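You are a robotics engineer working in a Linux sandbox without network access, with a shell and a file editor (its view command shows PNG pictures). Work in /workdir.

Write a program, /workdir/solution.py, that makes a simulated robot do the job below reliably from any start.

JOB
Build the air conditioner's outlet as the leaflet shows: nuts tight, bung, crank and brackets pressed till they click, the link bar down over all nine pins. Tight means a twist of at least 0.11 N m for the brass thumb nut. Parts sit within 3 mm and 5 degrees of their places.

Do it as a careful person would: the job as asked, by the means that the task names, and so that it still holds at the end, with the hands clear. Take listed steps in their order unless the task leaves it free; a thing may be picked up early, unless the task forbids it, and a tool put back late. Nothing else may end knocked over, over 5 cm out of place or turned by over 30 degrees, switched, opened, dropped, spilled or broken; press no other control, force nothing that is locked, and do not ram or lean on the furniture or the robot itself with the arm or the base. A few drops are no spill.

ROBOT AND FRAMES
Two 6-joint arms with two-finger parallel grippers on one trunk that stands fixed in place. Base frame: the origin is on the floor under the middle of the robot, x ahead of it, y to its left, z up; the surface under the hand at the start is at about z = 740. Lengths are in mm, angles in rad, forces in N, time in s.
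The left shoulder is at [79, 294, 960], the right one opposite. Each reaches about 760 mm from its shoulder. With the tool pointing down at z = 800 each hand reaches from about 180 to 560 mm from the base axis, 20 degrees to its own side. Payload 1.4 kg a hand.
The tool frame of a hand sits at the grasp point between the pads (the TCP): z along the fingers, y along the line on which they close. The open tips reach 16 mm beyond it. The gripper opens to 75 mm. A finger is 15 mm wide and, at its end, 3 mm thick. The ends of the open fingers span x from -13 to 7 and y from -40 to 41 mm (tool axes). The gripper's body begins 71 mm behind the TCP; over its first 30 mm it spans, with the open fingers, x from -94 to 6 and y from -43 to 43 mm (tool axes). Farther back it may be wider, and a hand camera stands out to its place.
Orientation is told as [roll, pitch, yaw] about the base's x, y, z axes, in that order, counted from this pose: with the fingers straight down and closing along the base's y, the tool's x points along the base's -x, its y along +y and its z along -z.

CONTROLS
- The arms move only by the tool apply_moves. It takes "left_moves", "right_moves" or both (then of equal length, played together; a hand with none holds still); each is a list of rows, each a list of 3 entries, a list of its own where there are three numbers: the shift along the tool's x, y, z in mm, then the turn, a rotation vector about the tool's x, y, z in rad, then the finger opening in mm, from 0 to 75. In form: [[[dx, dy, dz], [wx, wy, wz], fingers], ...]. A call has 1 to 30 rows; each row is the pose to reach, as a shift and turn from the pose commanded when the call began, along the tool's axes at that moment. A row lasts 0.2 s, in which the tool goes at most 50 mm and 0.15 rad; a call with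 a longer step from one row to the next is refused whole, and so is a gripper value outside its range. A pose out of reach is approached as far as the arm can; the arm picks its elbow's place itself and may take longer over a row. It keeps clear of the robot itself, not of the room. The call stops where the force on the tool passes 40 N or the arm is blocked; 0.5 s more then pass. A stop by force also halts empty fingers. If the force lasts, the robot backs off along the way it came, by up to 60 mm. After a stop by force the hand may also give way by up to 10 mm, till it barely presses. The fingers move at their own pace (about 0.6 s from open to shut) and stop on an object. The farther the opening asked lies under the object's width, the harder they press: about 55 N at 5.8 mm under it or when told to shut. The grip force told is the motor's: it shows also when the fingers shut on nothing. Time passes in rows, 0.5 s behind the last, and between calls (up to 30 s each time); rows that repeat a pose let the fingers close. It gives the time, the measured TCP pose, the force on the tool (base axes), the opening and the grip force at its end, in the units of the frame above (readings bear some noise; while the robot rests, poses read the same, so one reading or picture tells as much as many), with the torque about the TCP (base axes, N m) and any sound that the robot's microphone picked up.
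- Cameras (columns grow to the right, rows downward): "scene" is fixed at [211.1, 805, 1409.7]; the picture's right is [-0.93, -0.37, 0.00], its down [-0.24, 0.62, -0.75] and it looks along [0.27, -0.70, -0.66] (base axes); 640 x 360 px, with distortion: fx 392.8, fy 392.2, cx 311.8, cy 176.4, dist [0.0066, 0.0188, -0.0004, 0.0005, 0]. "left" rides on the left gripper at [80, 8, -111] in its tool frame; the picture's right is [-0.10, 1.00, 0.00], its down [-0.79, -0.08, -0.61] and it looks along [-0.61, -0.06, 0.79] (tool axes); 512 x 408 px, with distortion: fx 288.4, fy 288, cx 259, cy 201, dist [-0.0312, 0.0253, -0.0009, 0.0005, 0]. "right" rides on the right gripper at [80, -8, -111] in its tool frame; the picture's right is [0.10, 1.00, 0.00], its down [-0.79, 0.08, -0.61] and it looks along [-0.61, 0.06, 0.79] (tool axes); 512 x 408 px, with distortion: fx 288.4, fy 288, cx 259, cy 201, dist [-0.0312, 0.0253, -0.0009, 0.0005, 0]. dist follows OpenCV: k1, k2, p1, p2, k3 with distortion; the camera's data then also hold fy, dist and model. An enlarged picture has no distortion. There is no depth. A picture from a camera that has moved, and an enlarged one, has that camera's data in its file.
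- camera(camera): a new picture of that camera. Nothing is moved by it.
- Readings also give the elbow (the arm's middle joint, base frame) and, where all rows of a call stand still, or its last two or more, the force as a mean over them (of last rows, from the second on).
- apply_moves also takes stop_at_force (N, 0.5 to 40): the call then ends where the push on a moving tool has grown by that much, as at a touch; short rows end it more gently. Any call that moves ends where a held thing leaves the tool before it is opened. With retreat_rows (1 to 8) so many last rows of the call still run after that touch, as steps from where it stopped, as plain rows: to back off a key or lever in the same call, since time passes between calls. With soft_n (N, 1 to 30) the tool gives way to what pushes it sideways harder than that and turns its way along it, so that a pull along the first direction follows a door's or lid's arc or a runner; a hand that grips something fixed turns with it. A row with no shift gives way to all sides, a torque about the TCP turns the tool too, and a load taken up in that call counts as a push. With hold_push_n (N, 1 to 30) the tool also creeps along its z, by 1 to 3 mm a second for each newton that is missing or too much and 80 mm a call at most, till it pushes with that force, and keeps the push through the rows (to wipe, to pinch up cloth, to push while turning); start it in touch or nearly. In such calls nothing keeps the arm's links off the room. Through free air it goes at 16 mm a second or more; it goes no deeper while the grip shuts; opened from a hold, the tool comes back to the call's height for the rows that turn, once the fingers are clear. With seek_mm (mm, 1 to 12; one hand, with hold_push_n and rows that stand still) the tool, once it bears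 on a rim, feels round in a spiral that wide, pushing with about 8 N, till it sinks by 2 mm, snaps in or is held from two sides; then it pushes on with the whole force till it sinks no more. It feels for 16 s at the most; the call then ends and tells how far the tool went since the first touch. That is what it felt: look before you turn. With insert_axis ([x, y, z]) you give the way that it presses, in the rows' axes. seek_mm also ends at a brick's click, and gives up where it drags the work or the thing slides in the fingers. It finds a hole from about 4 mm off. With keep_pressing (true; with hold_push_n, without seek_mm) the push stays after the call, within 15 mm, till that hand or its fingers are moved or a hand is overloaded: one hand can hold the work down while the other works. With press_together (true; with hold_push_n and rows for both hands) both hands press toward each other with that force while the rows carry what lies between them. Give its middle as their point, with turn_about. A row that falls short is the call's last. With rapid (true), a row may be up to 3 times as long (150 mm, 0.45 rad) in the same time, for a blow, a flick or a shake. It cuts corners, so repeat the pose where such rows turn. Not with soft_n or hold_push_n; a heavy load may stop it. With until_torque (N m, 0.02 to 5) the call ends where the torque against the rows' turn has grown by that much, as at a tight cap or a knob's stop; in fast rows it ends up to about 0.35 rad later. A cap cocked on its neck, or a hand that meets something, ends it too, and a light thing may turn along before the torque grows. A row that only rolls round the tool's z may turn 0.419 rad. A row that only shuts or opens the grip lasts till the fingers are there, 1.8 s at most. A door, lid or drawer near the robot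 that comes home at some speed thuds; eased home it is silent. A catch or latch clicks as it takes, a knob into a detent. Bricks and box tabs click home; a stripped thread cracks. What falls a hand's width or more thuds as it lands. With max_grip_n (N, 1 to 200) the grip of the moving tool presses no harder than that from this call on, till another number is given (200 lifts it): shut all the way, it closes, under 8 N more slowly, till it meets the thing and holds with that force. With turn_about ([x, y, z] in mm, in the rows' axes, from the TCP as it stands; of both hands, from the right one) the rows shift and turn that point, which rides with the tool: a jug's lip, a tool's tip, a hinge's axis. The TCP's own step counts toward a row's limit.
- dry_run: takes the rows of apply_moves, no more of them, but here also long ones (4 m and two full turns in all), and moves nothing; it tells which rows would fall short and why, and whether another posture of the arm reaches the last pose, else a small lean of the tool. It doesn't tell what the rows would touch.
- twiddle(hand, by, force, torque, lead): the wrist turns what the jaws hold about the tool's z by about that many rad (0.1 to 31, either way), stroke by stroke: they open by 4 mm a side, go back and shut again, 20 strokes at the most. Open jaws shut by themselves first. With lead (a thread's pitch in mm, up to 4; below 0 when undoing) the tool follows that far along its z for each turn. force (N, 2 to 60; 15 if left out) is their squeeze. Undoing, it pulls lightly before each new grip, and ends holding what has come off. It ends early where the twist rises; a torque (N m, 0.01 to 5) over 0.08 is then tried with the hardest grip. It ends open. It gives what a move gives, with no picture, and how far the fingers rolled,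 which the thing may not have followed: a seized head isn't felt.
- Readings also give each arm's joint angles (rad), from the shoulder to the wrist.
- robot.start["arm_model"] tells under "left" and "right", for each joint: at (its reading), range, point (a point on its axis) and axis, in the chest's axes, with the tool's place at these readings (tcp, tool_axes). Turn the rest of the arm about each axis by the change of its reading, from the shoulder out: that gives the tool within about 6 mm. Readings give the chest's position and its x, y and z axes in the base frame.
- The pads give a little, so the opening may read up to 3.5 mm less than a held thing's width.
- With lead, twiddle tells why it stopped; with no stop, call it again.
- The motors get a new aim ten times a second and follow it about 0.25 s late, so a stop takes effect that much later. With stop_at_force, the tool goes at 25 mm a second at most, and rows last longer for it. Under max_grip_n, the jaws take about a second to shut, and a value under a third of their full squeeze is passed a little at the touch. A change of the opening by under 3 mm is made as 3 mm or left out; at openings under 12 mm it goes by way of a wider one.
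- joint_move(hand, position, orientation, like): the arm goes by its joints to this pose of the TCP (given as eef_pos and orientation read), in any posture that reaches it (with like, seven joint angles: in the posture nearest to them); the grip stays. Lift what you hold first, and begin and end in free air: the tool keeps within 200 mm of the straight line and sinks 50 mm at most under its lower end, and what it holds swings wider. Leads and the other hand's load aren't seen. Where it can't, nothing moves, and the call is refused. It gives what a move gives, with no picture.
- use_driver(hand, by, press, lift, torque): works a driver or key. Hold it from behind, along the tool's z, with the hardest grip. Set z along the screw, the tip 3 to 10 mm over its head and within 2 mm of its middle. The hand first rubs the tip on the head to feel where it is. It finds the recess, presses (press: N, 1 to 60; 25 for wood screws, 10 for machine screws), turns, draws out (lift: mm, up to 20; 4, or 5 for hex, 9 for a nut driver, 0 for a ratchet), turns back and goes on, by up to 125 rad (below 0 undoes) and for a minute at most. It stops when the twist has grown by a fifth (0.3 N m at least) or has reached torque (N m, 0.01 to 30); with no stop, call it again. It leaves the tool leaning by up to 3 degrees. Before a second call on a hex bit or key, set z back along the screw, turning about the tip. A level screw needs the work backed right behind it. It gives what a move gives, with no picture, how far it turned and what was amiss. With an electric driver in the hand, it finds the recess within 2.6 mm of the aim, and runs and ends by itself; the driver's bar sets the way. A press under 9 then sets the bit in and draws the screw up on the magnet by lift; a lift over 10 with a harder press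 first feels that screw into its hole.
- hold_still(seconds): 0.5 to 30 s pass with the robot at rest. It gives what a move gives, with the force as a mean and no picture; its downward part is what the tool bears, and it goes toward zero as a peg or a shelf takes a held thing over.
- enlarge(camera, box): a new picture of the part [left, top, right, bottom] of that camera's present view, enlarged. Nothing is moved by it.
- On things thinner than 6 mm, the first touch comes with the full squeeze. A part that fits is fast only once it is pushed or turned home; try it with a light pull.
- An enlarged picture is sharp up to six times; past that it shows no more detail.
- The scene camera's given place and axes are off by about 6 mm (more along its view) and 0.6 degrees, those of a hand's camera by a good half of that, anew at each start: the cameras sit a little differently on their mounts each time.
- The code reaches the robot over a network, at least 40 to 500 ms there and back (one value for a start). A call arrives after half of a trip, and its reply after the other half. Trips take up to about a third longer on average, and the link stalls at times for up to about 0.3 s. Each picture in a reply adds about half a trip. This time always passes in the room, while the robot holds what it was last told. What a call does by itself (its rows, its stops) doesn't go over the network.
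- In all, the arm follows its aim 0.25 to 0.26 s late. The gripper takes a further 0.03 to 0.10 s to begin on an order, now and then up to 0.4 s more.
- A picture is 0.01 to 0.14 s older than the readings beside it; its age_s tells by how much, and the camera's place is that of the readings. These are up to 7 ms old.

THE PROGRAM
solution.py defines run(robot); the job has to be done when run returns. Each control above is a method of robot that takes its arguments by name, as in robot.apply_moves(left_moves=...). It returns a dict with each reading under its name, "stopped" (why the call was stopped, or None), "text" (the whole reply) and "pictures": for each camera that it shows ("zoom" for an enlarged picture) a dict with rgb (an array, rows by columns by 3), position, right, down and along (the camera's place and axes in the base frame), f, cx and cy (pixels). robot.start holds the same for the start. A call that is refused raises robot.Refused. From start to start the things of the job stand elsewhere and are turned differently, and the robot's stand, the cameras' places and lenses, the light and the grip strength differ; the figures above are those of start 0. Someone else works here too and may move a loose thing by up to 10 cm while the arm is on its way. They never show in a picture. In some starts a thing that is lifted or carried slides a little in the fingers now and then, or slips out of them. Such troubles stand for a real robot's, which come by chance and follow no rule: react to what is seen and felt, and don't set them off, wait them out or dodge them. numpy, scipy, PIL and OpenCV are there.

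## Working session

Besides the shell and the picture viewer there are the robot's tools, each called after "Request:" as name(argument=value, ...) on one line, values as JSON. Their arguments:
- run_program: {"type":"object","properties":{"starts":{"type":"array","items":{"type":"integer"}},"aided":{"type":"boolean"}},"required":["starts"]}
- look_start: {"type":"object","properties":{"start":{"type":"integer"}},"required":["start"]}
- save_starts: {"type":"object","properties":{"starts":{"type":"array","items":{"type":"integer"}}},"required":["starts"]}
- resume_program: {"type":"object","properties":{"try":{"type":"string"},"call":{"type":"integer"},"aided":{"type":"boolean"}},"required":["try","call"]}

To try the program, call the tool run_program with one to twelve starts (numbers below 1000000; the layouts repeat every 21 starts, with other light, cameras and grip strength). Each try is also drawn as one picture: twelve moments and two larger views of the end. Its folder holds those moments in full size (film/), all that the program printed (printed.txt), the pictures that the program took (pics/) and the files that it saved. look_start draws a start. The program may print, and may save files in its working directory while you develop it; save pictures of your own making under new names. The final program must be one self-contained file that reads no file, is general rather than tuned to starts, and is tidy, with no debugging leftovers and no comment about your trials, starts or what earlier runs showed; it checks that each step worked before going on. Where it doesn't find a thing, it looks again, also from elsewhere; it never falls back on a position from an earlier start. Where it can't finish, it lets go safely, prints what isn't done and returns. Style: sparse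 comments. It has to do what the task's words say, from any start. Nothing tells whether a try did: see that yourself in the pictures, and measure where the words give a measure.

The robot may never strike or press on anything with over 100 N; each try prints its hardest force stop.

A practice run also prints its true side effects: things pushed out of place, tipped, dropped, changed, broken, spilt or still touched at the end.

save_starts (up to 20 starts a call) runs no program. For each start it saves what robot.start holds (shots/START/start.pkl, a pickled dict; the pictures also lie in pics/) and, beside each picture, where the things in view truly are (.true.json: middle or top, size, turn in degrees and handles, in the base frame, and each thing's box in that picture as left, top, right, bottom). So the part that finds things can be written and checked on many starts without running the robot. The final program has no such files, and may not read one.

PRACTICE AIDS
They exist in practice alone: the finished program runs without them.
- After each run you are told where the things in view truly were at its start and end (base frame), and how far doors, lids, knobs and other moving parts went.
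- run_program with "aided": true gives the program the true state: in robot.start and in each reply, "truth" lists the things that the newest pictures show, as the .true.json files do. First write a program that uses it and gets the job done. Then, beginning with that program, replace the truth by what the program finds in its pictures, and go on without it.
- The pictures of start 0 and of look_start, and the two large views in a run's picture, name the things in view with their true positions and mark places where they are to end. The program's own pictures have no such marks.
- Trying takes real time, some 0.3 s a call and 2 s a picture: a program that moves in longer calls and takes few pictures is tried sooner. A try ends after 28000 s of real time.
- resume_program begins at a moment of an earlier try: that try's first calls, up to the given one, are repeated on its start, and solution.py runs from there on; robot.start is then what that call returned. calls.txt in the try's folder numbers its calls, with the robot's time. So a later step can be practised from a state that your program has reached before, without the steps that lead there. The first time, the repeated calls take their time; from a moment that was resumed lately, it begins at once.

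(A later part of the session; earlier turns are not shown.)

```bash
cd /workdir && cat src/scene.py
```

```text
# ---------------------------------------------------------------- finding things

GRID_X, GRID_Y, CELL = np.arange(60, 1000, 4.0), np.arange(-720, 800, 4.0), 4.0
Blob = collections.namedtuple('Blob', 'p mm patch middle known')


def colours(view, white):
    hue, sat, val = cv2.split(cv2.cvtColor((view.img / white).astype(np.float32), cv2.COLOR_RGB2HSV))
    hue = (hue + 30) % 360 - 30
    out = np.zeros(hue.shape, np.uint8)
    out[(sat < 0.1) | (sat < 0.25) & (hue > 15) & (hue < 105)] = PALE
    out[(hue >= 105) & (hue < 180) & (sat >= 0.1) & (sat < 0.4)] = MAT
    out[val < 0.3] = DARK
    # Mat and wood keep their tint in the shade.
    red, green, blue = cv2.split(cv2.GaussianBlur((view.img / white).astype(np.float32), (0, 0), 1.0))
    out[(val < 0.3) & (green - (red + blue) / 2 > 0.112 * (green + 0.02))] = MAT
    out[(hue > 17) & (hue < 40) & (sat > 0.3) & (val > 0.2) | (val < 0.3) & (red - blue > 0.35 * (red + 0.02))] = WOOD
    for colour, lo, hi, least in ((BRASS, 34, 62, 0.6), (ORANGE, 15, 28, 0.65), (ORANGE, 15, 26, 0.55), (RED, -15, 15, 0.5),
                                  (BLUE, 200, 230, 0.45)):
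        out[(hue >= lo) & (hue < hi) & (sat > least) & (val > 0.06)] = colour
    # Brass that mirrors wood is as red as wood in the shade.
    _, patch = cv2.connectedComponents(((out == BRASS) | (hue >= 27) & (hue < 34) & (sat > 0.75) & (val > 0.06)).astype(np.uint8))
    share = np.bincount(patch.ravel(), (out == BRASS).ravel()) / np.maximum(np.bincount(patch.ravel()), 1)
    out[share[patch] > 0.2] = BRASS
    return out


def plan_view(views, masks, z):
    """For each cell of the plane at height z, the share of the pictures whose mask covers it."""
    pts = np.stack(np.meshgrid(GRID_X, GRID_Y, [z], indexing='ij'), -1)[:, :, 0]
    share, weight = np.zeros((2,) + pts.shape[:2], np.float32)
    for view, mask in zip(views, masks):
        local = apply(inv(view.T), pts)
        uv = view.pixels(local)
        w = view.free(uv) * (local[..., 2] > 30) * (100 / np.linalg.norm(local, axis=2)) ** 3
        share += w * sample(mask.astype(np.float32), uv)
        weight += w
    return share / (weight + 1e-5)


def oblongs(share, length, width):
    """Places and headings at which an oblong of that size stands out, the plainest first."""
    n = int(math.hypot(length, width) / 2 / CELL) + 7
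    x, y = np.meshgrid(*[np.arange(-n, n + 1) * CELL] * 2, indexing='ij')
    yaws = np.arange(0, math.pi, min(5 * DEG, width / length))
    worth = []
    for a in yaws:
        out = np.maximum(np.abs(x * math.cos(a) + y * math.sin(a)) - length / 2,
                         np.abs(y * math.cos(a) - x * math.sin(a)) - width / 2)
        inside, ring = out < 0, (out > 4) & (out < 22)
        worth.append(cv2.filter2D(share, -1, inside / inside.sum() - ring / ring.sum(), borderType=cv2.BORDER_CONSTANT))
    which, worth = np.argmax(worth, 0), np.max(worth, 0)
    peaks = np.argwhere((worth == cv2.dilate(worth, disc(12))) & (worth > 0.25))
    peaks = sorted(map(tuple, peaks), key=lambda p: -worth[p])
    return [shift(GRID_X[i], GRID_Y[j]) @ rot_z(yaws[which[i, j]]) for i, j in peaks]


def level_pivot(kind, T):
    return pose(kind.middle, T[:3, :3].T)


class Scene:
    """What lies where, as far as the pictures have shown it."""

    def __init__(self, belief):
        self.belief, self.things, self.white, self.base = belief, [], {}, None
        self.bare, self.strange = np.zeros((2, len(GRID_X), len(GRID_Y)), bool)
        self.outline = oblong(GRID_X[0], GRID_X[-1], GRID_Y[0], GRID_Y[-1])
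        self.mistaken = []

    def all(self, kind):
        return [t for t in self.things if t.kind is kind]

    def loose(self, kind):
        return [t for t in self.all(kind) if t.seat is None and not t.held]

    def missing(self, kind):
        return len(self.all(kind)) < kind.count

    def forget(self, thing):
        self.belief.forget(thing)
        if thing in self.things:
            self.things.remove(thing)

    def standing(self, but=None):
        for thing in self.things:
            if thing.seat is not None and thing is not but:
                thing.T = self.base.T @ thing.seat
        return [t for t in self.things if not t.held and t is not but]

    def paint(self, view):
        if view.colours is None:
            white = self.white.get(view.hand)
            view.colours = colours(view, np.percentile(view.img[~view.blocked], 93, axis=0) if white is None else white)
        return view.colours

    def screens(self, view, thing, T):
        """The other things that may hide some of this one."""
        found = [(BEAM, np.eye(4))] * bool(min(view.T[0, 3], T[0, 3]) < 200)
        tool = view.T @ inv(self.belief.mount(view.hand))
        ray = apply(T, thing.kind.middle) - view.T[:3, 3]
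        for other in self.standing(thing) + [t for t in [view.load] if t and t.held and t is not thing]:
            To = tool @ other.T if other.held else other.T
            d = apply(To, other.kind.middle) - view.T[:3, 3]
            beside = np.linalg.norm(d - ray * np.clip(d @ ray / (ray @ ray), 0, 1))
            if beside < other.kind.radius + thing.kind.radius and other.kind is not LEAFLET:
                found.append((other.kind.shape, To))
        return found

    def weigh(self, view, thing):
        view.T = self.belief.camera(view)
        self.paint(view)
        found = self.belief.match(view, thing, () if thing.held else self.screens(view, thing, thing.T))
        found.shown = found.amount > 8
        found.worth = found.score if found.shown and found.surprise < 60 else -1.0
        return found

    def see(self, view, thing, least=0.55, slip=None):
        """Refines the thing's pose on this picture, if it shows there about as expected or has slipped that far."""
        found = self.weigh(view, thing)
        if slip and found.worth < (0.7 if thing.held else 0.85):
            origin = np.zeros(3) if thing.held else None
            with self.belief.trial():
                self.belief.loosen(thing, slip, origin)
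                wider = self.weigh(view, thing)
            # The farther a held part is to have moved, the more of its edges must speak for that.
            gain = (1.12 + 0.03 * wider.surprise + 0.01 * np.linalg.norm(wider.update[2][3:]) / DEG) * thing.held
            if wider.worth > max(found.worth + 0.1, least, 0.6) and wider.worth * wider.amount > gain * found.worth * found.amount:
                self.belief.loosen(thing, slip, origin)
                found = wider
        found.good = found.worth >= least
        if found.good:
            self.belief.accept(view, found)
        return found

    def find_large(self, kind, views, least=0.4, fallen=None):
        """Finds such a thing where it belongs, or where it has fallen onto something of that height."""
        thing = (self.all(kind) + [Thing(kind)])[0]
        masks = []
        for view in views:
            view.T = self.belief.camera(view)
            mask = (self.paint(view) == kind.colour) & self.telling(view, kind.colour)
            for other in self.standing(thing):
                if other.kind.colour == kind.colour and (other.kind is not LEAFLET or kind is not BASE):
                    mask &= ~silhouette(other.kind.shape.solids, view, other.T, 3)
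            masks.append(mask)
        aloft = kind in (BAR, LOUVRE)
        rest = TABLE + (15 * aloft if fallen is None else fallen)
        length, width = (420, 130) if kind is LEAFLET else (kind.high - kind.low)[:2]
        share = plan_view(views, masks, rest + (0 if kind is LEAFLET else min(kind.high[2], 15) / 2))
        if kind is LEAFLET:
            share = cv2.morphologyEx(share, cv2.MORPH_CLOSE, disc(4))
        places = oblongs(share, length, width)
        if kind in BOARDS and thing.T is not None:
            places = [T for T in places if np.linalg.norm((T - thing.T)[:2, 3]) < 140]
        laid = [t.T for t in self.all(BAR) + self.all(LOUVRE)]
        if kind is RACK and laid:
            between = shift(*np.mean(laid, 0)[:2, 3]) @ rot_z(heading(laid[0]))
            places = [T for T in places if gap(T, between)[0] < 110][:2] + [between]
        spread = (25, 25, 2, 2, 2, 4) if kind is LEAFLET else (14, 4, 5, 1.5, 1, 2) if aloft else (20, 20, 1.5, 0.5, 0.5, 4)
        spread, best = (spread if fallen is None else (14, 6, 7, 10, 4, 3)), None
        for place in places[:3] + [T @ shift(*aside) for T in places[:kind.colour == WOOD] for aside in circle(12, 4)]:
            for flip in range(360 // kind.turn % 2 + 1):
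                T = raised(place, rest) @ rot_z(flip * math.pi) @ shift(y=-width / 2 * (kind is LEAFLET))
                if thing.T is not None and kind.turn == 360 and T[:3, 0] @ thing.T[:3, 0] < 0 and not aloft:
                    continue
                shown = sorted(views, key=lambda v: -silhouette(kind.shape.solids, v, T)[~v.blocked].sum())[:2]
                candidate, agree, amount = Thing(kind), 0.0, 0.0
                with self.belief.trial():
                    self.belief.put(candidate, T, spread, T)
                    for view in shown:
                        found = self.belief.match(view, candidate, self.screens(view, thing, T))
                        agree, amount = agree + found.score * found.amount, amount + found.amount
                        if found.score > 0.5:
                            self.belief.accept(view, found)
                if agree / (amount + 10) > least:
                    least, best = agree / (amount + 10), candidate.T
            if least > 0.8:
                break
        if best is None:
            return None
        if aloft or kind is LEAFLET:
            self.belief.put(thing, best, (6, 4, 4, 1.5, 1, 1.5), best)
        else:
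            self.belief.put(thing, shift(*best[:2, 3], TABLE) @ rot_z(heading(best)), (10, 10, 0.2, 0.05, 0.05, 2))
        if thing not in self.things:
            self.things.append(thing)
        thing.worth = least
        return thing

    def beneath(self, p):
        """The things that parts can rest on, each with how far p lies within its outline."""
        boards = [t for t in self.things if t.kind in BOARDS]
        return [(t, (t.kind.high - np.abs(apply(inv(t.T), p)))[:2].min()) for t in boards]

    def floors(self, p):
        """The heights that a part near p may rest at, each with the height of the surface around it."""
        found, covered = [], False
        for thing, inside in self.beneath(p):
            x, y, _ = apply(inv(thing.T), p)
            top = TABLE + BOARDS[thing.kind]
            covered |= inside > 15
            if inside > -15:
                found.append((top, top))
                found += [(TABLE + z, top) for hx, hy, r, z in HOLLOWS.get(thing.kind, ())
                          if math.hypot(x - hx, y - hy) < r + 14]
        return found + [(TABLE, TABLE)] * (not covered)

    def borne(self, p, surface):
        """Whether a surface of that height lies open under p."""
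        boards = self.beneath(p)
        if surface == TABLE:
            return all(inside < 0 for _, inside in boards)
        return any(inside > -4 for _, inside in boards)

    def inside(self, p):
        return cv2.pointPolygonTest(np.float32(self.outline), (float(p[0]), float(p[1])), True)

    def table(self):
        cells = np.zeros(self.bare.shape, np.uint8)
        cv2.fillConvexPoly(cells, np.int32((self.outline - (GRID_X[0], GRID_Y[0])) / CELL)[:, ::-1], 1)
        return cv2.erode(cells, disc(1)) > 0

    def telling(self, view, colour):
        """The pixels at which a part of that colour would stand out."""
        mask = ~view.blocked
        if colour in (PALE, DARK):
            p = view.on_plane(np.stack(np.meshgrid(np.arange(view.w), np.arange(view.h)), -1), TABLE)
            if colour == PALE:
                mask &= sample(np.pad(self.table(), 1).astype(np.uint8), (p[..., 1::-1] - (GRID_Y[0], GRID_X[0])) / CELL + 1) > 0
            mask &= ~silhouette(BEAM.solids, view, np.eye(4), view.f[0] / 30)
        return mask

    def blobs(self, view, colour, but=None):
        """Patches of that colour, of a part's size, that no known thing accounts for."""
        paint, known = self.paint(view), self.telling(view, colour)
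        for other in self.standing(but):
            if other.kind.colour == colour:
                known &= ~silhouette(other.kind.shape.solids, view, other.T, view.f[0] / (25 if other.kind is LEAFLET else 110))
        mask = ((paint == colour) & known).astype(np.uint8)
        if colour == PALE:
            mask = cv2.morphologyEx(mask, cv2.MORPH_OPEN, disc(1 + view.f[0] / 700))
        found, masks = [], [(cv2.morphologyEx(mask, cv2.MORPH_CLOSE, disc(view.f[0] / 280)), 1.2)]
        for mask, thin in masks:
            n, index, stats, middles = cv2.connectedComponentsWithStats(mask)
            for i in np.flatnonzero(stats[1:, 4] > 20) + 1:
                p = view.on_plane(middles[i], TABLE + (35 if colour == DARK else 10))
                mm = apply(inv(view.T), p)[2] / view.f[0]
                area, length = stats[i, 4] * mm * mm, stats[i, 2:4].max() * mm
                if not 0 < mm * view.f[0] < 650 or self.inside(p) < -20 or not 70 < area < 6000:
                    continue
                if length > 85 and thin < 3:
                    # A part's patch may hang together with the line of some edge.
                    masks.append((cv2.morphologyEx(np.uint8(index == i), cv2.MORPH_OPEN, disc(max(thin / mm, 1))), thin + 1))
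                if area < 3500 and length < 100 and shoulder_distance(nearest_hand(p), p) < 800:
                    away = cv2.distanceTransform((index != i).astype(np.uint8), cv2.DIST_L2, 3)
                    ground = [MAT] + [t.kind.colour for t, inside in self.beneath(p) if inside > -40 and t.kind.colour != colour]
                    around = (away > 3) & (away < 4 + 8 / mm) & known
                    if around.any() and np.isin(paint[around], ground).mean() > (0.15 if colour == DARK else 0.3):
                        found.append(Blob(p, mm, index == i, middles[i], known))
        return found

    def identify(self, view, kind, blob, thing=None, leaning=False):
        """The pose of such a part that best explains the patch."""
        cut, uv = view.window(blob.middle, 1.5 * kind.radius / blob.mm, 56)
        target = sample(blob.patch.astype(np.float32), uv) > 0.5
        known = view.free(uv, 0) & (sample(blob.known.astype(np.float32), uv) > 0.5)
        well = silhouette([[apply(t.T, t.kind.shape.well)] for t in self.all(PARTS_BLOCK)], cut, np.eye(4))

        def centre(mask):
            return np.argwhere(mask).mean(0)[::-1] if mask.any() else vec(28, 28)

        def overlap(T, surface):
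            mask = silhouette(kind.shape.solids, cut, T, floor=surface)
            if well.any():
                mask |= silhouette(kind.shape.solids, cut, T) & well
            mask &= known
            return (mask & target).sum() / max((mask | target).sum(), 1), centre(mask)

        def guess(rest, yaw, floor, surface):
            z = floor + apply(rest, kind.middle)[2]
            T = shift(*view.on_plane(blob.middle, z)[:2], floor) @ rot_z(yaw * DEG) @ rest
            T = pose(cut.on_plane(aim, z) - cut.on_plane(overlap(T, surface)[1], z)) @ T
            bonus = 0.1 * min(blob.mm + 0.2, 1) * (rest[2, 2] > 0.99 and kind not in (CRANK, BRACKET))
            bonus -= 0.12 * (not leaning and not self.borne(apply(T, kind.middle), surface))
            return overlap(T, surface)[0] + bonus, bonus, T, (rest, yaw, floor, surface)

        aim = centre(target)
        guesses = [guess(rest, yaw, *floor) for rest in kind.rests + kind.leanings * leaning
                   for floor in self.floors(view.on_plane(blob.middle, TABLE + 8 + apply(rest, kind.middle)[2]))
                   for yaw in range(0, (kind.turn or 1) if abs(rest[2, 2]) > 0.99 else 360, 20)]
        guesses.sort(key=lambda g: -g[0])
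        best, tried = None, []
        outside, inside = (cv2.distanceTransform(m.astype(np.uint8), cv2.DIST_L2, 3) for m in (~blob.patch, blob.patch | ~blob.known))
        away = np.where(blob.known, np.where(blob.patch, 0.5 - inside, outside - 0.5), np.nan).astype(np.float32)
        screens = self.screens(view, thing or Thing(kind), guesses[0][2])
        for share, bonus, T, (rest, yaw, floor, surface) in guesses:
            if share < max(0.4, guesses[0][0] - 0.2) or len(tried) == 8:
                break
            if any(np.abs(T[:3, 1:] - other[:3, 1:]).max(0) @ (1, 1, 0.15) < 0.55 for other in tried):
                continue
            tried.append(T)
            spins = kind.turn or abs(T[2, 2]) < 0.9
            T = max((guess(rest, yaw + d * bool(spins), floor, surface) for d in (0, -7, 7)), key=lambda g: g[0])[2]
            spread = (6, 6, 7, 15, 15, 12) if leaning else (4, 4, 1.5, 1.5, 1.5, 12 if spins else 0.1)
            how = kind.shape, [view], T, spread, level_pivot(kind, T)
            near = fit(*how, np.maximum(kind.radius * vec(0.3, 0.2, 0.14, 0.1, 0.07) / blob.mm, 3), True,
                       screens=screens, away=away, floor=surface - 0.5).T
            near = max(T, near, key=lambda T: overlap(T, surface)[0])
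            reaches = [r for r in (14, 9, 6, 4) if r < 2.5 / blob.mm] + [3, 2, 2]
            found = fit(*how, reaches, dark=kind.dark, screens=screens, start=near)
            found.worth = overlap(found.T, surface)[0] + 0.6 * found.score + bonus
            if kind is MOTOR:
                shaft = silhouette(kind.shape.solids[-1:], view, found.T, 1)
                found.worth += 0.15 if (view.colours[shaft] == BRASS).sum() > 0.06 * shaft.sum() else -0.15
            found.rest, found.floor = rest, floor
            if best is None or found.worth > best.worth:
                best = found
        return best

    def taken(self, kind, T, but=None):
        """Whether a like part is known to be there."""
        p = apply(T, kind.middle)
        for other in [t for t in self.standing(but) if t.kind in SMALL and t.kind.colour == kind.colour]:
            sure = other.seat is not None or other in self.belief.things
            if np.linalg.norm((other.middle() - p)[:2 + sure]) < (0.4 if sure else 0.8) * kind.radius + 8 * (not sure):
                return True
        return False

    def find_small(self, views, leaning=False):
        """Adds the parts that are still missing."""
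        for view in views:
            view.T = self.belief.camera(view)
        for colour in sorted({k.colour for k in SMALL if self.missing(k)}):
            patches = [(view, blob) for view in views for blob in self.blobs(view, colour)]
            finds = []
            for view, blob in sorted(patches, key=lambda vb: vb[1].mm):
                if any(f.worth > 1.3 and (silhouette(k.shape.solids, view, f.T) & blob.patch).sum() > 0.3 * blob.patch.sum()
                       for k, f in finds):
                    continue
                for kind in (k for k in SMALL if k.colour == colour and self.missing(k)):
                    found = self.identify(view, kind, blob, leaning=leaning)
                    if found and found.score > 0.5 and self.inside(found.T[:3, 3]) > -8:
                        found.worth -= 0.002 * max(gap(found.T, self.base.T)[0] - 520, 0)
                        finds += [(kind, found)] * bool(found.worth > 0.9)
            for kind, found in sorted(finds, key=lambda kf: -kf[1].worth):
                thing = Thing(kind, found.T)
                mistaken = [p for k, p in self.mistaken if k is kind and np.linalg.norm(thing.middle() - p) < 0.8 * kind.radius + 8]
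                if self.missing(kind) and not self.taken(kind, found.T) and found.worth > min(0.9 + 0.2 * len(mistaken), 1.3):
                    thing.worth = found.worth
                    self.things.append(thing)

    def gone(self, view, thing):
        """Whether the picture shows the thing's place without it."""
        mask = silhouette(thing.kind.shape.solids, view, thing.T)
        whole, (u, v) = mask.sum(), view.project(thing.middle())
        if not (0 < u < view.w and 0 < v < view.h and whole > 40):
            return False
        mask &= ~view.blocked
        for shape, T in self.screens(view, thing, thing.T):
            if T[2, 3] + shape.corners[:, 2].max() > TABLE + 26:
                mask &= ~silhouette(shape.solids[1:] if shape is BASE.shape else shape.solids, view, T)
        near = silhouette(thing.kind.shape.solids, view, thing.T, view.f[0] / 30 * (thing.kind in SMALL))
        return mask.sum() > 0.7 * whole and (near & (self.paint(view) == thing.kind.colour)).sum() < 0.2 * whole

    def review(self, view):
        """Brings the scene up to date with one wide picture."""
        for board in [t for t in self.things if t.kind in (BASE, VANE_BLOCK, PARTS_BLOCK)]:
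            if (silhouette(board.kind.shape.solids[:1], view, board.T) & ~view.blocked).sum() > 6000:
                self.see(view, board, 0.7)
        for thing in [t for kind in SMALL for t in self.loose(kind) if self.gone(view, t)]:
            self.forget(thing)
        self.find_small([view])

    def examine(self, view, thing):
        """Finds out anew, from a close picture, how a small part lies; its worth tells how plain that is."""
        kind = thing.kind
        blobs = [b for b in self.blobs(view, kind.colour, thing) if np.linalg.norm((b.p - thing.middle())[:2]) < kind.radius + 25]
        finds = []
        for leaning in (False, True):
            if all(f.worth < 1.35 for f in finds):
                for found in [f for f in (self.identify(view, kind, b, thing, leaning) for b in blobs) if f]:
                    found.worth -= 0.06 * leaning
                    finds += [found] * bool(found.worth > 0.95 and not self.taken(kind, found.T, thing))
        spin = 4 if kind.turn or abs(thing.T[2, 2]) < 0.9 else 0.1
        ways, least, worth = [(thing.T, (6, 6, 1.5, 2, 2, 1.5 * spin), 0.0)], 0.62 if kind is MOTOR else 0.72, 0.0
        if finds:
            found = max(finds, key=lambda f: f.worth - 0.01 * gap(f.T, thing.T)[0])
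            turn = found.T @ inv(found.rest)
            flat = shift(*turn[:2, 3], found.floor) @ rot_z(heading(turn)) @ found.rest
            stands = found.rest[2, 2] > 0.99
            spin, least, worth = 0.1 if stands and not kind.turn else 4, 0.55, found.worth
            ways = [(found.T, (4, 4, 5, 8, 8, spin), 0.0)]
            if any(found.rest is rest for rest in kind.rests):
                ways.append((flat, (4, 4, 0.4, 0.4, 0.4, spin) if stands else (4, 4, 0.7, 1.5, 1.5, spin), 0.07))
        if kind is MOTOR:
            ways += [(T @ rot_z(math.pi), *rest) for T, *rest in ways]
        scores = []
        for T, spread, bonus in ways:
            with self.belief.trial():
                self.belief.put(thing, T, spread)
                scores.append(self.see(view, thing, 0).score + bonus)
        T, spread, at_rest = ways[np.argmax(scores)]
        self.belief.put(thing, T, spread)
        thing.worth = worth if at_rest else min(worth, 1.0)
        return self.see(view, thing, least).good

    def study(self, views):
        """Makes what it can of a set of pictures."""
        for view in views:
            if self.base is None:
                self.base = self.find_large(BASE, [view], 0.75)
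                if self.base:
                    self.see(view, self.base)
        if self.base is None:
            return
        plates = {v: silhouette(BASE.shape.solids[:1], v, self.base.T) for v in views}
        for view in sorted(views, key=lambda v: -plates[v].sum()):
            view.T = self.belief.camera(view)
            plate = silhouette(BASE.shape.solids[:1], view, self.base.T) & ~view.blocked
            if plate.sum() > 2500 and self.see(view, self.base, 0.8).good and view.hand not in self.white:
                plate = silhouette(BASE.shape.solids[:1], view, self.base.T) & ~view.blocked
                self.white[view.hand] = np.percentile(view.img[plate], 70, axis=0)
            view.colours = None
        self.bare |= plan_view(views, [self.paint(v) == MAT for v in views], TABLE) > 0.6
        cells = np.argwhere(cv2.morphologyEx(self.bare.astype(np.uint8), cv2.MORPH_OPEN, disc(3)))
        if len(cells):
            self.outline = cv2.boxPoints(cv2.minAreaRect(np.float32(cells * CELL + (GRID_X[0], GRID_Y[0]))))
        for kind in (LOUVRE, BAR, RACK, VANE_BLOCK, PARTS_BLOCK, LEAFLET):
            if not self.all(kind) and self.find_large(kind, views):
                for view in views:
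                    self.see(view, self.all(kind)[0], 0.7)
        covered = plan_view(views, [~np.isin(self.paint(v), (MAT, DARK, 0)) for v in views], TABLE + 8) > 0.8
        self.find_small(views)
        covered = covered.astype(np.uint8)
        for thing in self.standing():
            cells = (apply(thing.T, thing.kind.shape.corners)[:, :2] - (GRID_X[0], GRID_Y[0])) / CELL
            hull = cv2.convexHull(np.int32(cells[:, ::-1]))
            cv2.fillConvexPoly(covered, hull, 0)
            cv2.polylines(covered, [hull], True, 0, 12)
        self.strange |= (cv2.morphologyEx(covered, cv2.MORPH_OPEN, disc(4)) > 0) & self.table()
```

```bash
cd /workdir && cat src/arm.py src/belief.py
```

```text
# ---------------------------------------------------------------- one arm

STIFFNESS = vec(300, 420, 380, 14, 13, 10.2)
SCATTER = np.diag((vec(0.6, 0.6, 0.9, 0.25, 0.25, 0.25) * MM_DEG) ** 2)
PLAY, NEAR_ENOUGH = 0.0025, 0.0007


class Arm:
    """Moves one hand to true poses and takes its pictures.

    The first joint has play: read and sent tell where its link stands, and its motor is led by that much."""

    def __init__(self, robot, hand, belief):
        self.robot, self.hand, self.belief = robot, hand, belief
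        self.clicked = self.dropped = False
        self.link = read_joints(hand, robot.start)[0]
        self.note(robot.start)
        self.sent, self.lead, self.doubt = self.read, self.ahead, 2 * SCATTER
        self.opening = 75.0
        self.held = None

    def note(self, reply):
        self.reply = reply
        self.clicked |= 'snap' in reply['text']
        self.dropped |= 'left the tool' in reply['text']
        read, self.q = read_pose(self.hand, reply), read_joints(self.hand, reply)
        motor = joints(self.hand, read)[0]
        self.q[0] = self.link = np.clip(self.link, motor - PLAY, motor + PLAY)
        self.ahead = motor - self.link
        self.read = self.spun(read, -self.ahead)
        self.width = reply[self.hand + '_opening']
        self.force = vec(*reply[self.hand + '_force'])

    def spun(self, T, angle):
        return about(root(self.hand), vec(0, 0, 0, 0, 0, angle)) @ T

    def pose(self):
        return self.read @ self.belief.error(self.hand, self.q)

    def aim(self, T):
        """The pose to command so that the hand truly comes to T."""
        q = self.q
        for _ in range(4):
            R = T @ inv(self.belief.error(self.hand, q))
            q = joints(self.hand, R)
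        return forward(self.hand, q)

    def play(self, poses, opening=None, **how):
        """Commands these poses, a row each; says whether the hand got through them."""
        if opening is not None:
            self.opening = float(min(max(opening, 0), 75))
        poses = [T for A, B in zip([self.sent] + poses, poses) for T in between(A, B, 45, 0.14)]
        for chunk in (poses[i:i + 30] for i in range(0, len(poses), 30)):
            origin, steps, link = self.spun(self.sent, self.lead), [], self.link
            self.lead = 0.0
            for T, turn in zip(chunk, joints(self.hand, np.array(chunk))[:, 0]):
                if abs(turn - link) > NEAR_ENOUGH:
                    if (turn - link) * self.lead < 0:
                        self.link = link
                    self.lead, link = math.copysign(PLAY, turn - link), turn
                steps.append(log(inv(origin) @ self.spun(T, self.lead)))
            for a, b in zip(steps, steps[1:]):
                turn = np.linalg.norm(b[3:])
                if turn > 2 and a[3:] @ b[3:] < 0:
                    b[3:] *= 1 - 2 * math.pi / turn
            rows = [[s[:3].tolist(), s[3:].tolist(), self.opening] for s in steps]
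            self.note(self.robot.apply_moves(**{self.hand + '_moves': rows}, **how))
            if self.reply['stopped'] or 'out of reach' in self.reply['text']:
                self.sent, self.lead, self.doubt = self.read, self.ahead, 4 * SCATTER
                return not self.reply['stopped'] and gap(self.read, chunk[-1])[0] < 3
            J = carried(np.eye(3), self.sent[:3, 3], chunk[-1][:3, 3])
            self.sent, self.doubt = chunk[-1], J @ self.doubt @ J.T + 0.02 * SCATTER
        return True

    def trim(self):
        """Rows count from the last command, which isn't told; a hand at rest in free air shows it."""
        read = self.spun(self.read, self.ahead - self.lead)
        miss = np.concatenate([(read - self.sent)[:3, 3], log(read @ inv(self.sent))[3:]])
        if miss @ np.linalg.solve(self.doubt + SCATTER, miss) > 50:
            self.doubt = self.doubt + np.outer(miss, miss)
        gain = self.doubt @ np.linalg.inv(self.doubt + SCATTER)
        self.sent = about(self.sent[:3, 3], gain @ miss) @ self.sent
        self.doubt = self.doubt - gain @ self.doubt

    def stir(self, T, rows):
        """Rows that barely move: the motors close in on their aim only while it changes."""
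        return [raised(T, 0.1 * (i % 2)) for i in range(rows, 0, -1)][1:] + [T] if rows else []

    def line(self, T, step=25.0, stir=0, opening=None, **how):
        B = self.aim(T)
        return self.play(between(self.sent, B, step, step / 150) + self.stir(B, stir), opening, **how)

    def swing(self, qs, stir=0, opening=None):
        """Goes by the joints through the postures qs."""
        poses, qa = [], joints(self.hand, self.sent)
        for qb in qs:
            far, turn = np.max([gap(forward(self.hand, qa + (qb - qa) * t), forward(self.hand, qa + (qb - qa) * (t + 0.1)))
                                for t in np.arange(10) / 10], 0)
            n = int(max(far / 4.0, turn / 0.0135)) + 1
            poses += [forward(self.hand, qa + (qb - qa) * (i + 1) / n) for i in range(n)]
            qa = qb
        return not poses or self.play(poses + self.stir(poses[-1], stir), opening)

    def fingers(self, opening, rows=1, **how):
        return self.play([self.sent] * rows, opening, **how)

    def leverage(self, q, point):
        """The joints' torques for a push of one newton straight down at the point."""
        _, points, axes = joint_lines(self.hand, q)
        return -np.cross(axes, point - points)[:, 2] / 1000

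    def press(self, point, most, travel):
        """Pushes straight down at the point, ever harder, till a snap is heard. Joints and links give
        way aslant, so each joint is led on by as much as it will yield."""
        rest, flex = self.sent, self.belief.flex(self.hand)
        torque = self.leverage(joints(self.hand, rest), point)
        local = apply(inv(self.pose()), point)
        drive, sunk, push = 0.0, 0.0, max(self.force[2], 0)

        def lean(wanted):
            nonlocal drive, push
            drive += 0.6 * (wanted - push)
            ok = self.swing([joints(self.hand, raised(rest, -sunk)) + torque * (drive / STIFFNESS + wanted * flex)])
            push = max(self.force[2], 0)
            return ok

        for _ in range(30):
            if self.clicked or push > most or not lean(min(push + 6, most + 2)):
                break
            true = forward(self.hand, joints(self.hand, self.read) - torque * push * flex)
            sunk = np.clip(apply(rest, local)[2] - apply(true, local)[2], 0, travel)
        if not self.reply['stopped']:
            for _ in range(6):
                if push > 3.5:
                    lean(max(push - 15, 0) * 0.8)
        return self.clicked

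    def sees(self, p):
        local = apply(inv(self.pose() @ self.belief.mount(self.hand)), p)
        return 60 < local[2] < 260 and (np.abs(local[:2]) < vec(0.65, 0.5) * local[2]).all()

    def look(self, points=None, most=5.0):
        """A picture; with points, one enlarged as far as they all stay in it."""
        zoom = 1.0
        if points is not None:
            local = apply(inv(self.pose() @ self.belief.mount(self.hand)), points)
            uv = np.clip(local[:, :2] / np.maximum(local[:, 2:], 20) * self.lens[0] + self.lens[1], 0, self.lens[2])
            zoom = min(most, (self.lens[2] / (np.ptp(uv, axis=0) + 1)).min())
        if zoom < 1.25:
            picture = self.robot.camera(camera=self.hand)['pictures'][self.hand]
        else:
            half = self.lens[2] / 2 / zoom
            middle = np.clip((uv.min(0) + uv.max(0)) / 2, half, self.lens[2] - half)
            box = np.concatenate([middle - half, middle + half]).tolist()
            picture = self.robot.enlarge(camera=self.hand, box=box)['pictures']['zoom']
        view = View(picture, self.belief.mount(self.hand))
        view.hand, view.q, view.read, view.opening, view.load = self.hand, self.q, self.read, self.width, self.held
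        view.blocked = silhouette(gripper_solids(self.width), view, np.eye(4), 2 + zoom)
        self.belief.move_to(self.hand, self.q)
        view.T = self.belief.camera(view)
        return view

    @property
    def lens(self):
        picture = self.robot.start['pictures'][self.hand]
        return picture['f'], vec(picture['cx'], picture['cy']), vec(*picture['rgb'].shape[1::-1])


# ---------------------------------------------------------------- where the hands and things truly are

LINK_MASS = (1.0, 1.0, 0.4, 0.35, 0.9)
LINK_CENTRE = ((0, 0, 132), (-50, 0, 120), (0, 0, 60), (0, 0, 20), (15, 0, 70))
JOINT_AXIS = (2, 1, 1, 1, 0, 2)


def joint_lines(hand, q):
    F = frames(hand, q)
    return F, np.array([f[:3, 3] for f in F[:6]]), np.array([f[:3, k] for f, k in zip(F, JOINT_AXIS)])


def weight_torque(hand, q):
    F, points, axes = joint_lines(hand, q)
    torque = np.zeros(6)
    for i, (mass, centre) in enumerate(zip(LINK_MASS, LINK_CENTRE)):
        arm = apply(F[i + 1], centre) - points[:i + 2]
        torque[:i + 2] += 9.81e-3 * mass * (arm[:, 0] * axes[:i + 2, 1] - arm[:, 1] * axes[:i + 2, 0])
    return torque


def about(point, x):
    """A small motion x, given in the room's axes about point."""
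    return pose(point) @ exp(x) @ pose(-point)


def carried(R, origin, p):
    """How p moves with a small motion that is given in the axes R about origin."""
    return np.block([[R, np.cross(R.T, p - origin).T], [np.zeros((3, 3)), R]])


class Belief:
    """One Kalman filter over the joints' errors, the camera mounts and the poses of the things.

    A joint's error is an offset, a sag under weight, a once-a-turn ripple and a local rest that
    fades as the arm moves on; the arm's foot may be off as well."""

    SIZE = 42
    LOCAL, ROOT, MOUNT = slice(24, 30), slice(30, 36), slice(36, 42)
    LOCAL_SPREAD, KEEP = vec(0.08, 0.07, 0.09, 0.15, 0.15, 0.15) * DEG, vec(0.88, 0.96, 0.97, 0.96, 0.93, 0.93)
    MEAN = np.concatenate([vec(0, 0.4, -0.3, 1, 0, 0) * DEG, vec(0, 0.02, 0.1, 0.3, 0.75, 0.2) * DEG, np.zeros(18),
                           vec(0, 0, 0.5, 0, -0.65, 0) * MM_DEG, np.zeros(6)])
    SPREAD = np.concatenate([vec(0.35, 0.2, 0.2, 2, 1.3, 2.3) * DEG, vec(0, 0.02, 0.03, 0.08, 0.2, 0.8) * DEG,
                             np.full(12, 0.12 * DEG), LOCAL_SPREAD, vec(12, 10, 2, 0.15, 0.15, 0.3) * MM_DEG,
                             vec(3.5, 2.5, 4, 0.3, 0.3, 0.3) * MM_DEG])

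    def __init__(self, start):
        self.told = {hand: inv(read_pose(hand, start)) @ camera_pose(start['pictures'][hand]) for hand in SIDE}
        self.first = {hand: i * self.SIZE for i, hand in enumerate(SIDE)}
        self.x = np.concatenate([self.MEAN, self.MEAN, np.zeros(len(SMALL))])
        self.P = np.diag(np.concatenate([self.SPREAD, self.SPREAD, np.full(len(SMALL), 0.01)]) ** 2)
        self.q = {hand: read_joints(hand, start) for hand in SIDE}
        self.things = []
        for hand, q in self.q.items():
            T = forward(hand, q)
            J = self.hand_motion(hand, q, T[:3, 3])[:3]
            J[:, self.part(hand, self.MOUNT)] = 0
            S, noise = J @ self.P @ J.T, np.eye(3) * 4.0 ** 2
            self.learn(J, S + noise, T[:3, 3] - (T @ self.error(hand, q))[:3, 3], 0)

    def part(self, hand, which=slice(0, SIZE)):
        return slice(self.first[hand] + which.start, self.first[hand] + which.stop)

    def fade(self, hand, q):
        return math.exp(-np.linalg.norm(q - self.q[hand]) / 0.6)

    def terms(self, hand, q):
        return np.array([np.ones(6), weight_torque(hand, q), np.sin(q), np.cos(q), np.full(6, self.fade(hand, q))])

    def flex(self, hand):
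        """How far the links bend about each joint, per N m."""
        return np.maximum(self.x[self.part(hand, slice(6, 12))], 0)

    def error(self, hand, q):
        """The true tool pose in the axes of the pose that is read."""
        x = self.x[self.part(hand)]
        dq = (self.terms(hand, q) * x[:30].reshape(5, 6)).sum(0)
        return inv(forward(hand, q)) @ about(root(hand), x[self.ROOT]) @ forward(hand, q + dq)

    def mount(self, hand):
        return exp(self.x[self.part(hand, self.MOUNT)]) @ self.told[hand]

    def camera(self, view):
        return view.read @ self.error(view.hand, view.q) @ self.mount(view.hand)

    def move_to(self, hand, q):
        keep = self.fade(hand, q) * self.KEEP
        k = self.part(hand, self.LOCAL)
        self.x[k] *= keep
        self.P[k] *= keep[:, None]
        self.P[:, k] *= keep
        self.P[k, k] += np.diag(self.LOCAL_SPREAD ** 2) * (1 - keep ** 2)
        self.q[hand] = q

    def slot(self, thing):
        i = len(self.x) + 6 * self.things.index(thing)
        return slice(i, i + 6)

    def put(self, thing, T, spread, axes=None, on=None):
        """Forgets what was known of the thing's pose; with on, the new one is known from that thing's."""
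        if thing not in self.things:
            self.things.append(thing)
            self.P = np.pad(self.P, (0, 6))
        k, F = self.slot(thing), np.eye(len(self.P))
        F[k] = 0
        if on:
            F[k, self.slot(on)] = carried(np.eye(3), on.T[:3, 3], T[:3, 3])
        self.P = F @ self.P @ F.T
        thing.T = T
        self.loosen(thing, spread, axes=axes)

    def forget(self, thing):
        if thing in self.things:
            self.P = np.delete(np.delete(self.P, self.slot(thing), 0), self.slot(thing), 1)
            self.things.remove(thing)

    @contextlib.contextmanager
    def trial(self):
        """What is learnt meanwhile is forgotten afterwards."""
        x, P, things, poses = self.x.copy(), self.P.copy(), list(self.things), [t.T for t in self.things]
        try:
            yield
        finally:
            self.x, self.P, self.things = x, P, things
            for thing, T in zip(things, poses):
                thing.T = T

    def loosen(self, thing, spread, origin=None, axes=None):
        k = self.slot(thing)
        p = thing.T[:3, 3]
        J = carried(np.eye(3) if axes is None else axes[:3, :3], p if origin is None else origin, p)
        self.P[k, k] += J @ np.diag((np.asarray(spread) * MM_DEG) ** 2) @ J.T

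    def reframe(self, thing, hand, q, tool, taken):
        """A held thing's pose is kept in the tool's axes, any other in the room's."""
        self.move_to(hand, q)
        world = thing.T if taken else tool @ thing.T
        J = self.hand_motion(hand, q, world[:3, 3])
        J[:, self.part(hand, self.MOUNT)] = 0
        k, R = self.slot(thing), np.kron(np.eye(2), tool[:3, :3])
        F = np.eye(len(self.P))
        F[k] = R.T @ (F[k] - J) if taken else R @ F[k] + J
        self.P = F @ self.P @ F.T
        thing.T, thing.held = (inv(tool) @ world if taken else world), taken
        self.rescale(thing.kind)

    def rescale(self, kind):
        """How large a small part seems depends on how it is lit and what lies behind it."""
        if kind in SMALL:
            k = 2 * self.SIZE + SMALL.index(kind)
            self.x[k] = self.P[k] = self.P[:, k] = 0
            self.P[k, k] = (0.015 if kind is VANE else 0.01) ** 2

    def hand_motion(self, hand, q, p):
        """How a point p that rides with the camera moves as each unknown changes."""
        F, points, axes = joint_lines(hand, q)
        joint = np.vstack([np.cross(axes, p - points).T, axes.T])
        J = np.zeros((6, len(self.P)))
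        J[:, self.part(hand)] = np.hstack([joint * t for t in self.terms(hand, q)] +
                                          [carried(np.eye(3), root(hand), p), carried(F[6][:3, :3], F[6][:3, 3], p)])
        return J

    def learn(self, J, S, motion, cov):
        K = self.P @ J.T @ np.linalg.inv(S)
        step = K @ motion
        self.P -= K @ (S - cov) @ K.T
        self.P = (self.P + self.P.T) / 2
        self.x += step[:len(self.x)]
        for thing in self.things:
            thing.T = about(thing.T[:3, 3], step[self.slot(thing)]) @ thing.T

    def match(self, view, thing, screens=()):
        """Fits the thing in the picture; the result goes to accept if it is good."""
        if thing.held:
            view.T = self.mount(view.hand)
            J = np.zeros((6, len(self.P)))
            J[:, self.part(view.hand, self.MOUNT)] = -carried(np.eye(3), np.zeros(3), thing.T[:3, 3])
        else:
            view.T = self.camera(view)
            J = -self.hand_motion(view.hand, view.q, thing.T[:3, 3])
        J[:, self.slot(thing)] = np.eye(6)
        T, ray = thing.T, thing.middle() - view.T[:3, 3]
        if thing.kind in SMALL:
            scale = 2 * self.SIZE + SMALL.index(thing.kind)
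            T, J[:3, scale] = pose(ray * self.x[scale]) @ T, ray
        S = J @ self.P @ J.T + np.diag((thing.kind.blur * MM_DEG) ** 2)
        S[:3, :3] += np.outer(ray, ray) * thing.kind.scale_blur ** 2
        pivot = pose(R=thing.T[:3, :3].T)
        tint = None if view.colours is None else view.colours == thing.kind.colour
        found = locate(thing.kind.shape, view, T, S, pivot, tint, dark=thing.kind.dark, screens=screens)
        found.update = J, S, log(inv(T @ pivot) @ found.T @ pivot), found.cov
        found.surprise = found.update[2] @ np.linalg.solve(S, found.update[2])
        view.T = self.camera(view)
        return found

    def accept(self, view, found):
        self.learn(*found.update)
        view.T = self.camera(view)

    def fit_fingers(self, hand, views, deeper):
        """The fingers' worst fit in these pictures, if the camera is first thought to sit that much deeper."""
        J, scores = np.zeros((6, len(self.P))), []
        k = self.part(hand, self.MOUNT)
        J[:, k] = -np.eye(6)
        self.x[k][:3] += deeper * self.told[hand][:3, 2]
        for view in views:
            tips = Shape([s for s in finger_solids(view.opening) if s[0][0, 2] > -40], step=1.5)
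            tips.keep((tips.points[:, 2] > -28) & (np.abs(tips.points[:, 2] + 11.4) > 0.05))
            view.T = self.mount(hand)
            view.blocked[:] = False
            S = J @ self.P @ J.T + np.diag((0.08 * MM_DEG) ** 2)
            found = locate(tips, view, np.eye(4), S, np.eye(4), dark=1, outline=True)
            self.learn(J, S, log(found.T), found.cov)
            scores.append(found.score)
        return min(scores)

    def match_fingers(self, hand, views):
        """Finds the camera's true mount from the fingers in its pictures."""
        scores = {}
        for deeper in (6, 0, 12, -6):
            if max(scores.values(), default=0) < 0.8:
                with self.trial():
                    scores[deeper] = self.fit_fingers(hand, views, deeper)
        best = max(scores, key=scores.get)
        return scores[best] > 0.55 and self.fit_fingers(hand, views, best) > 0
```

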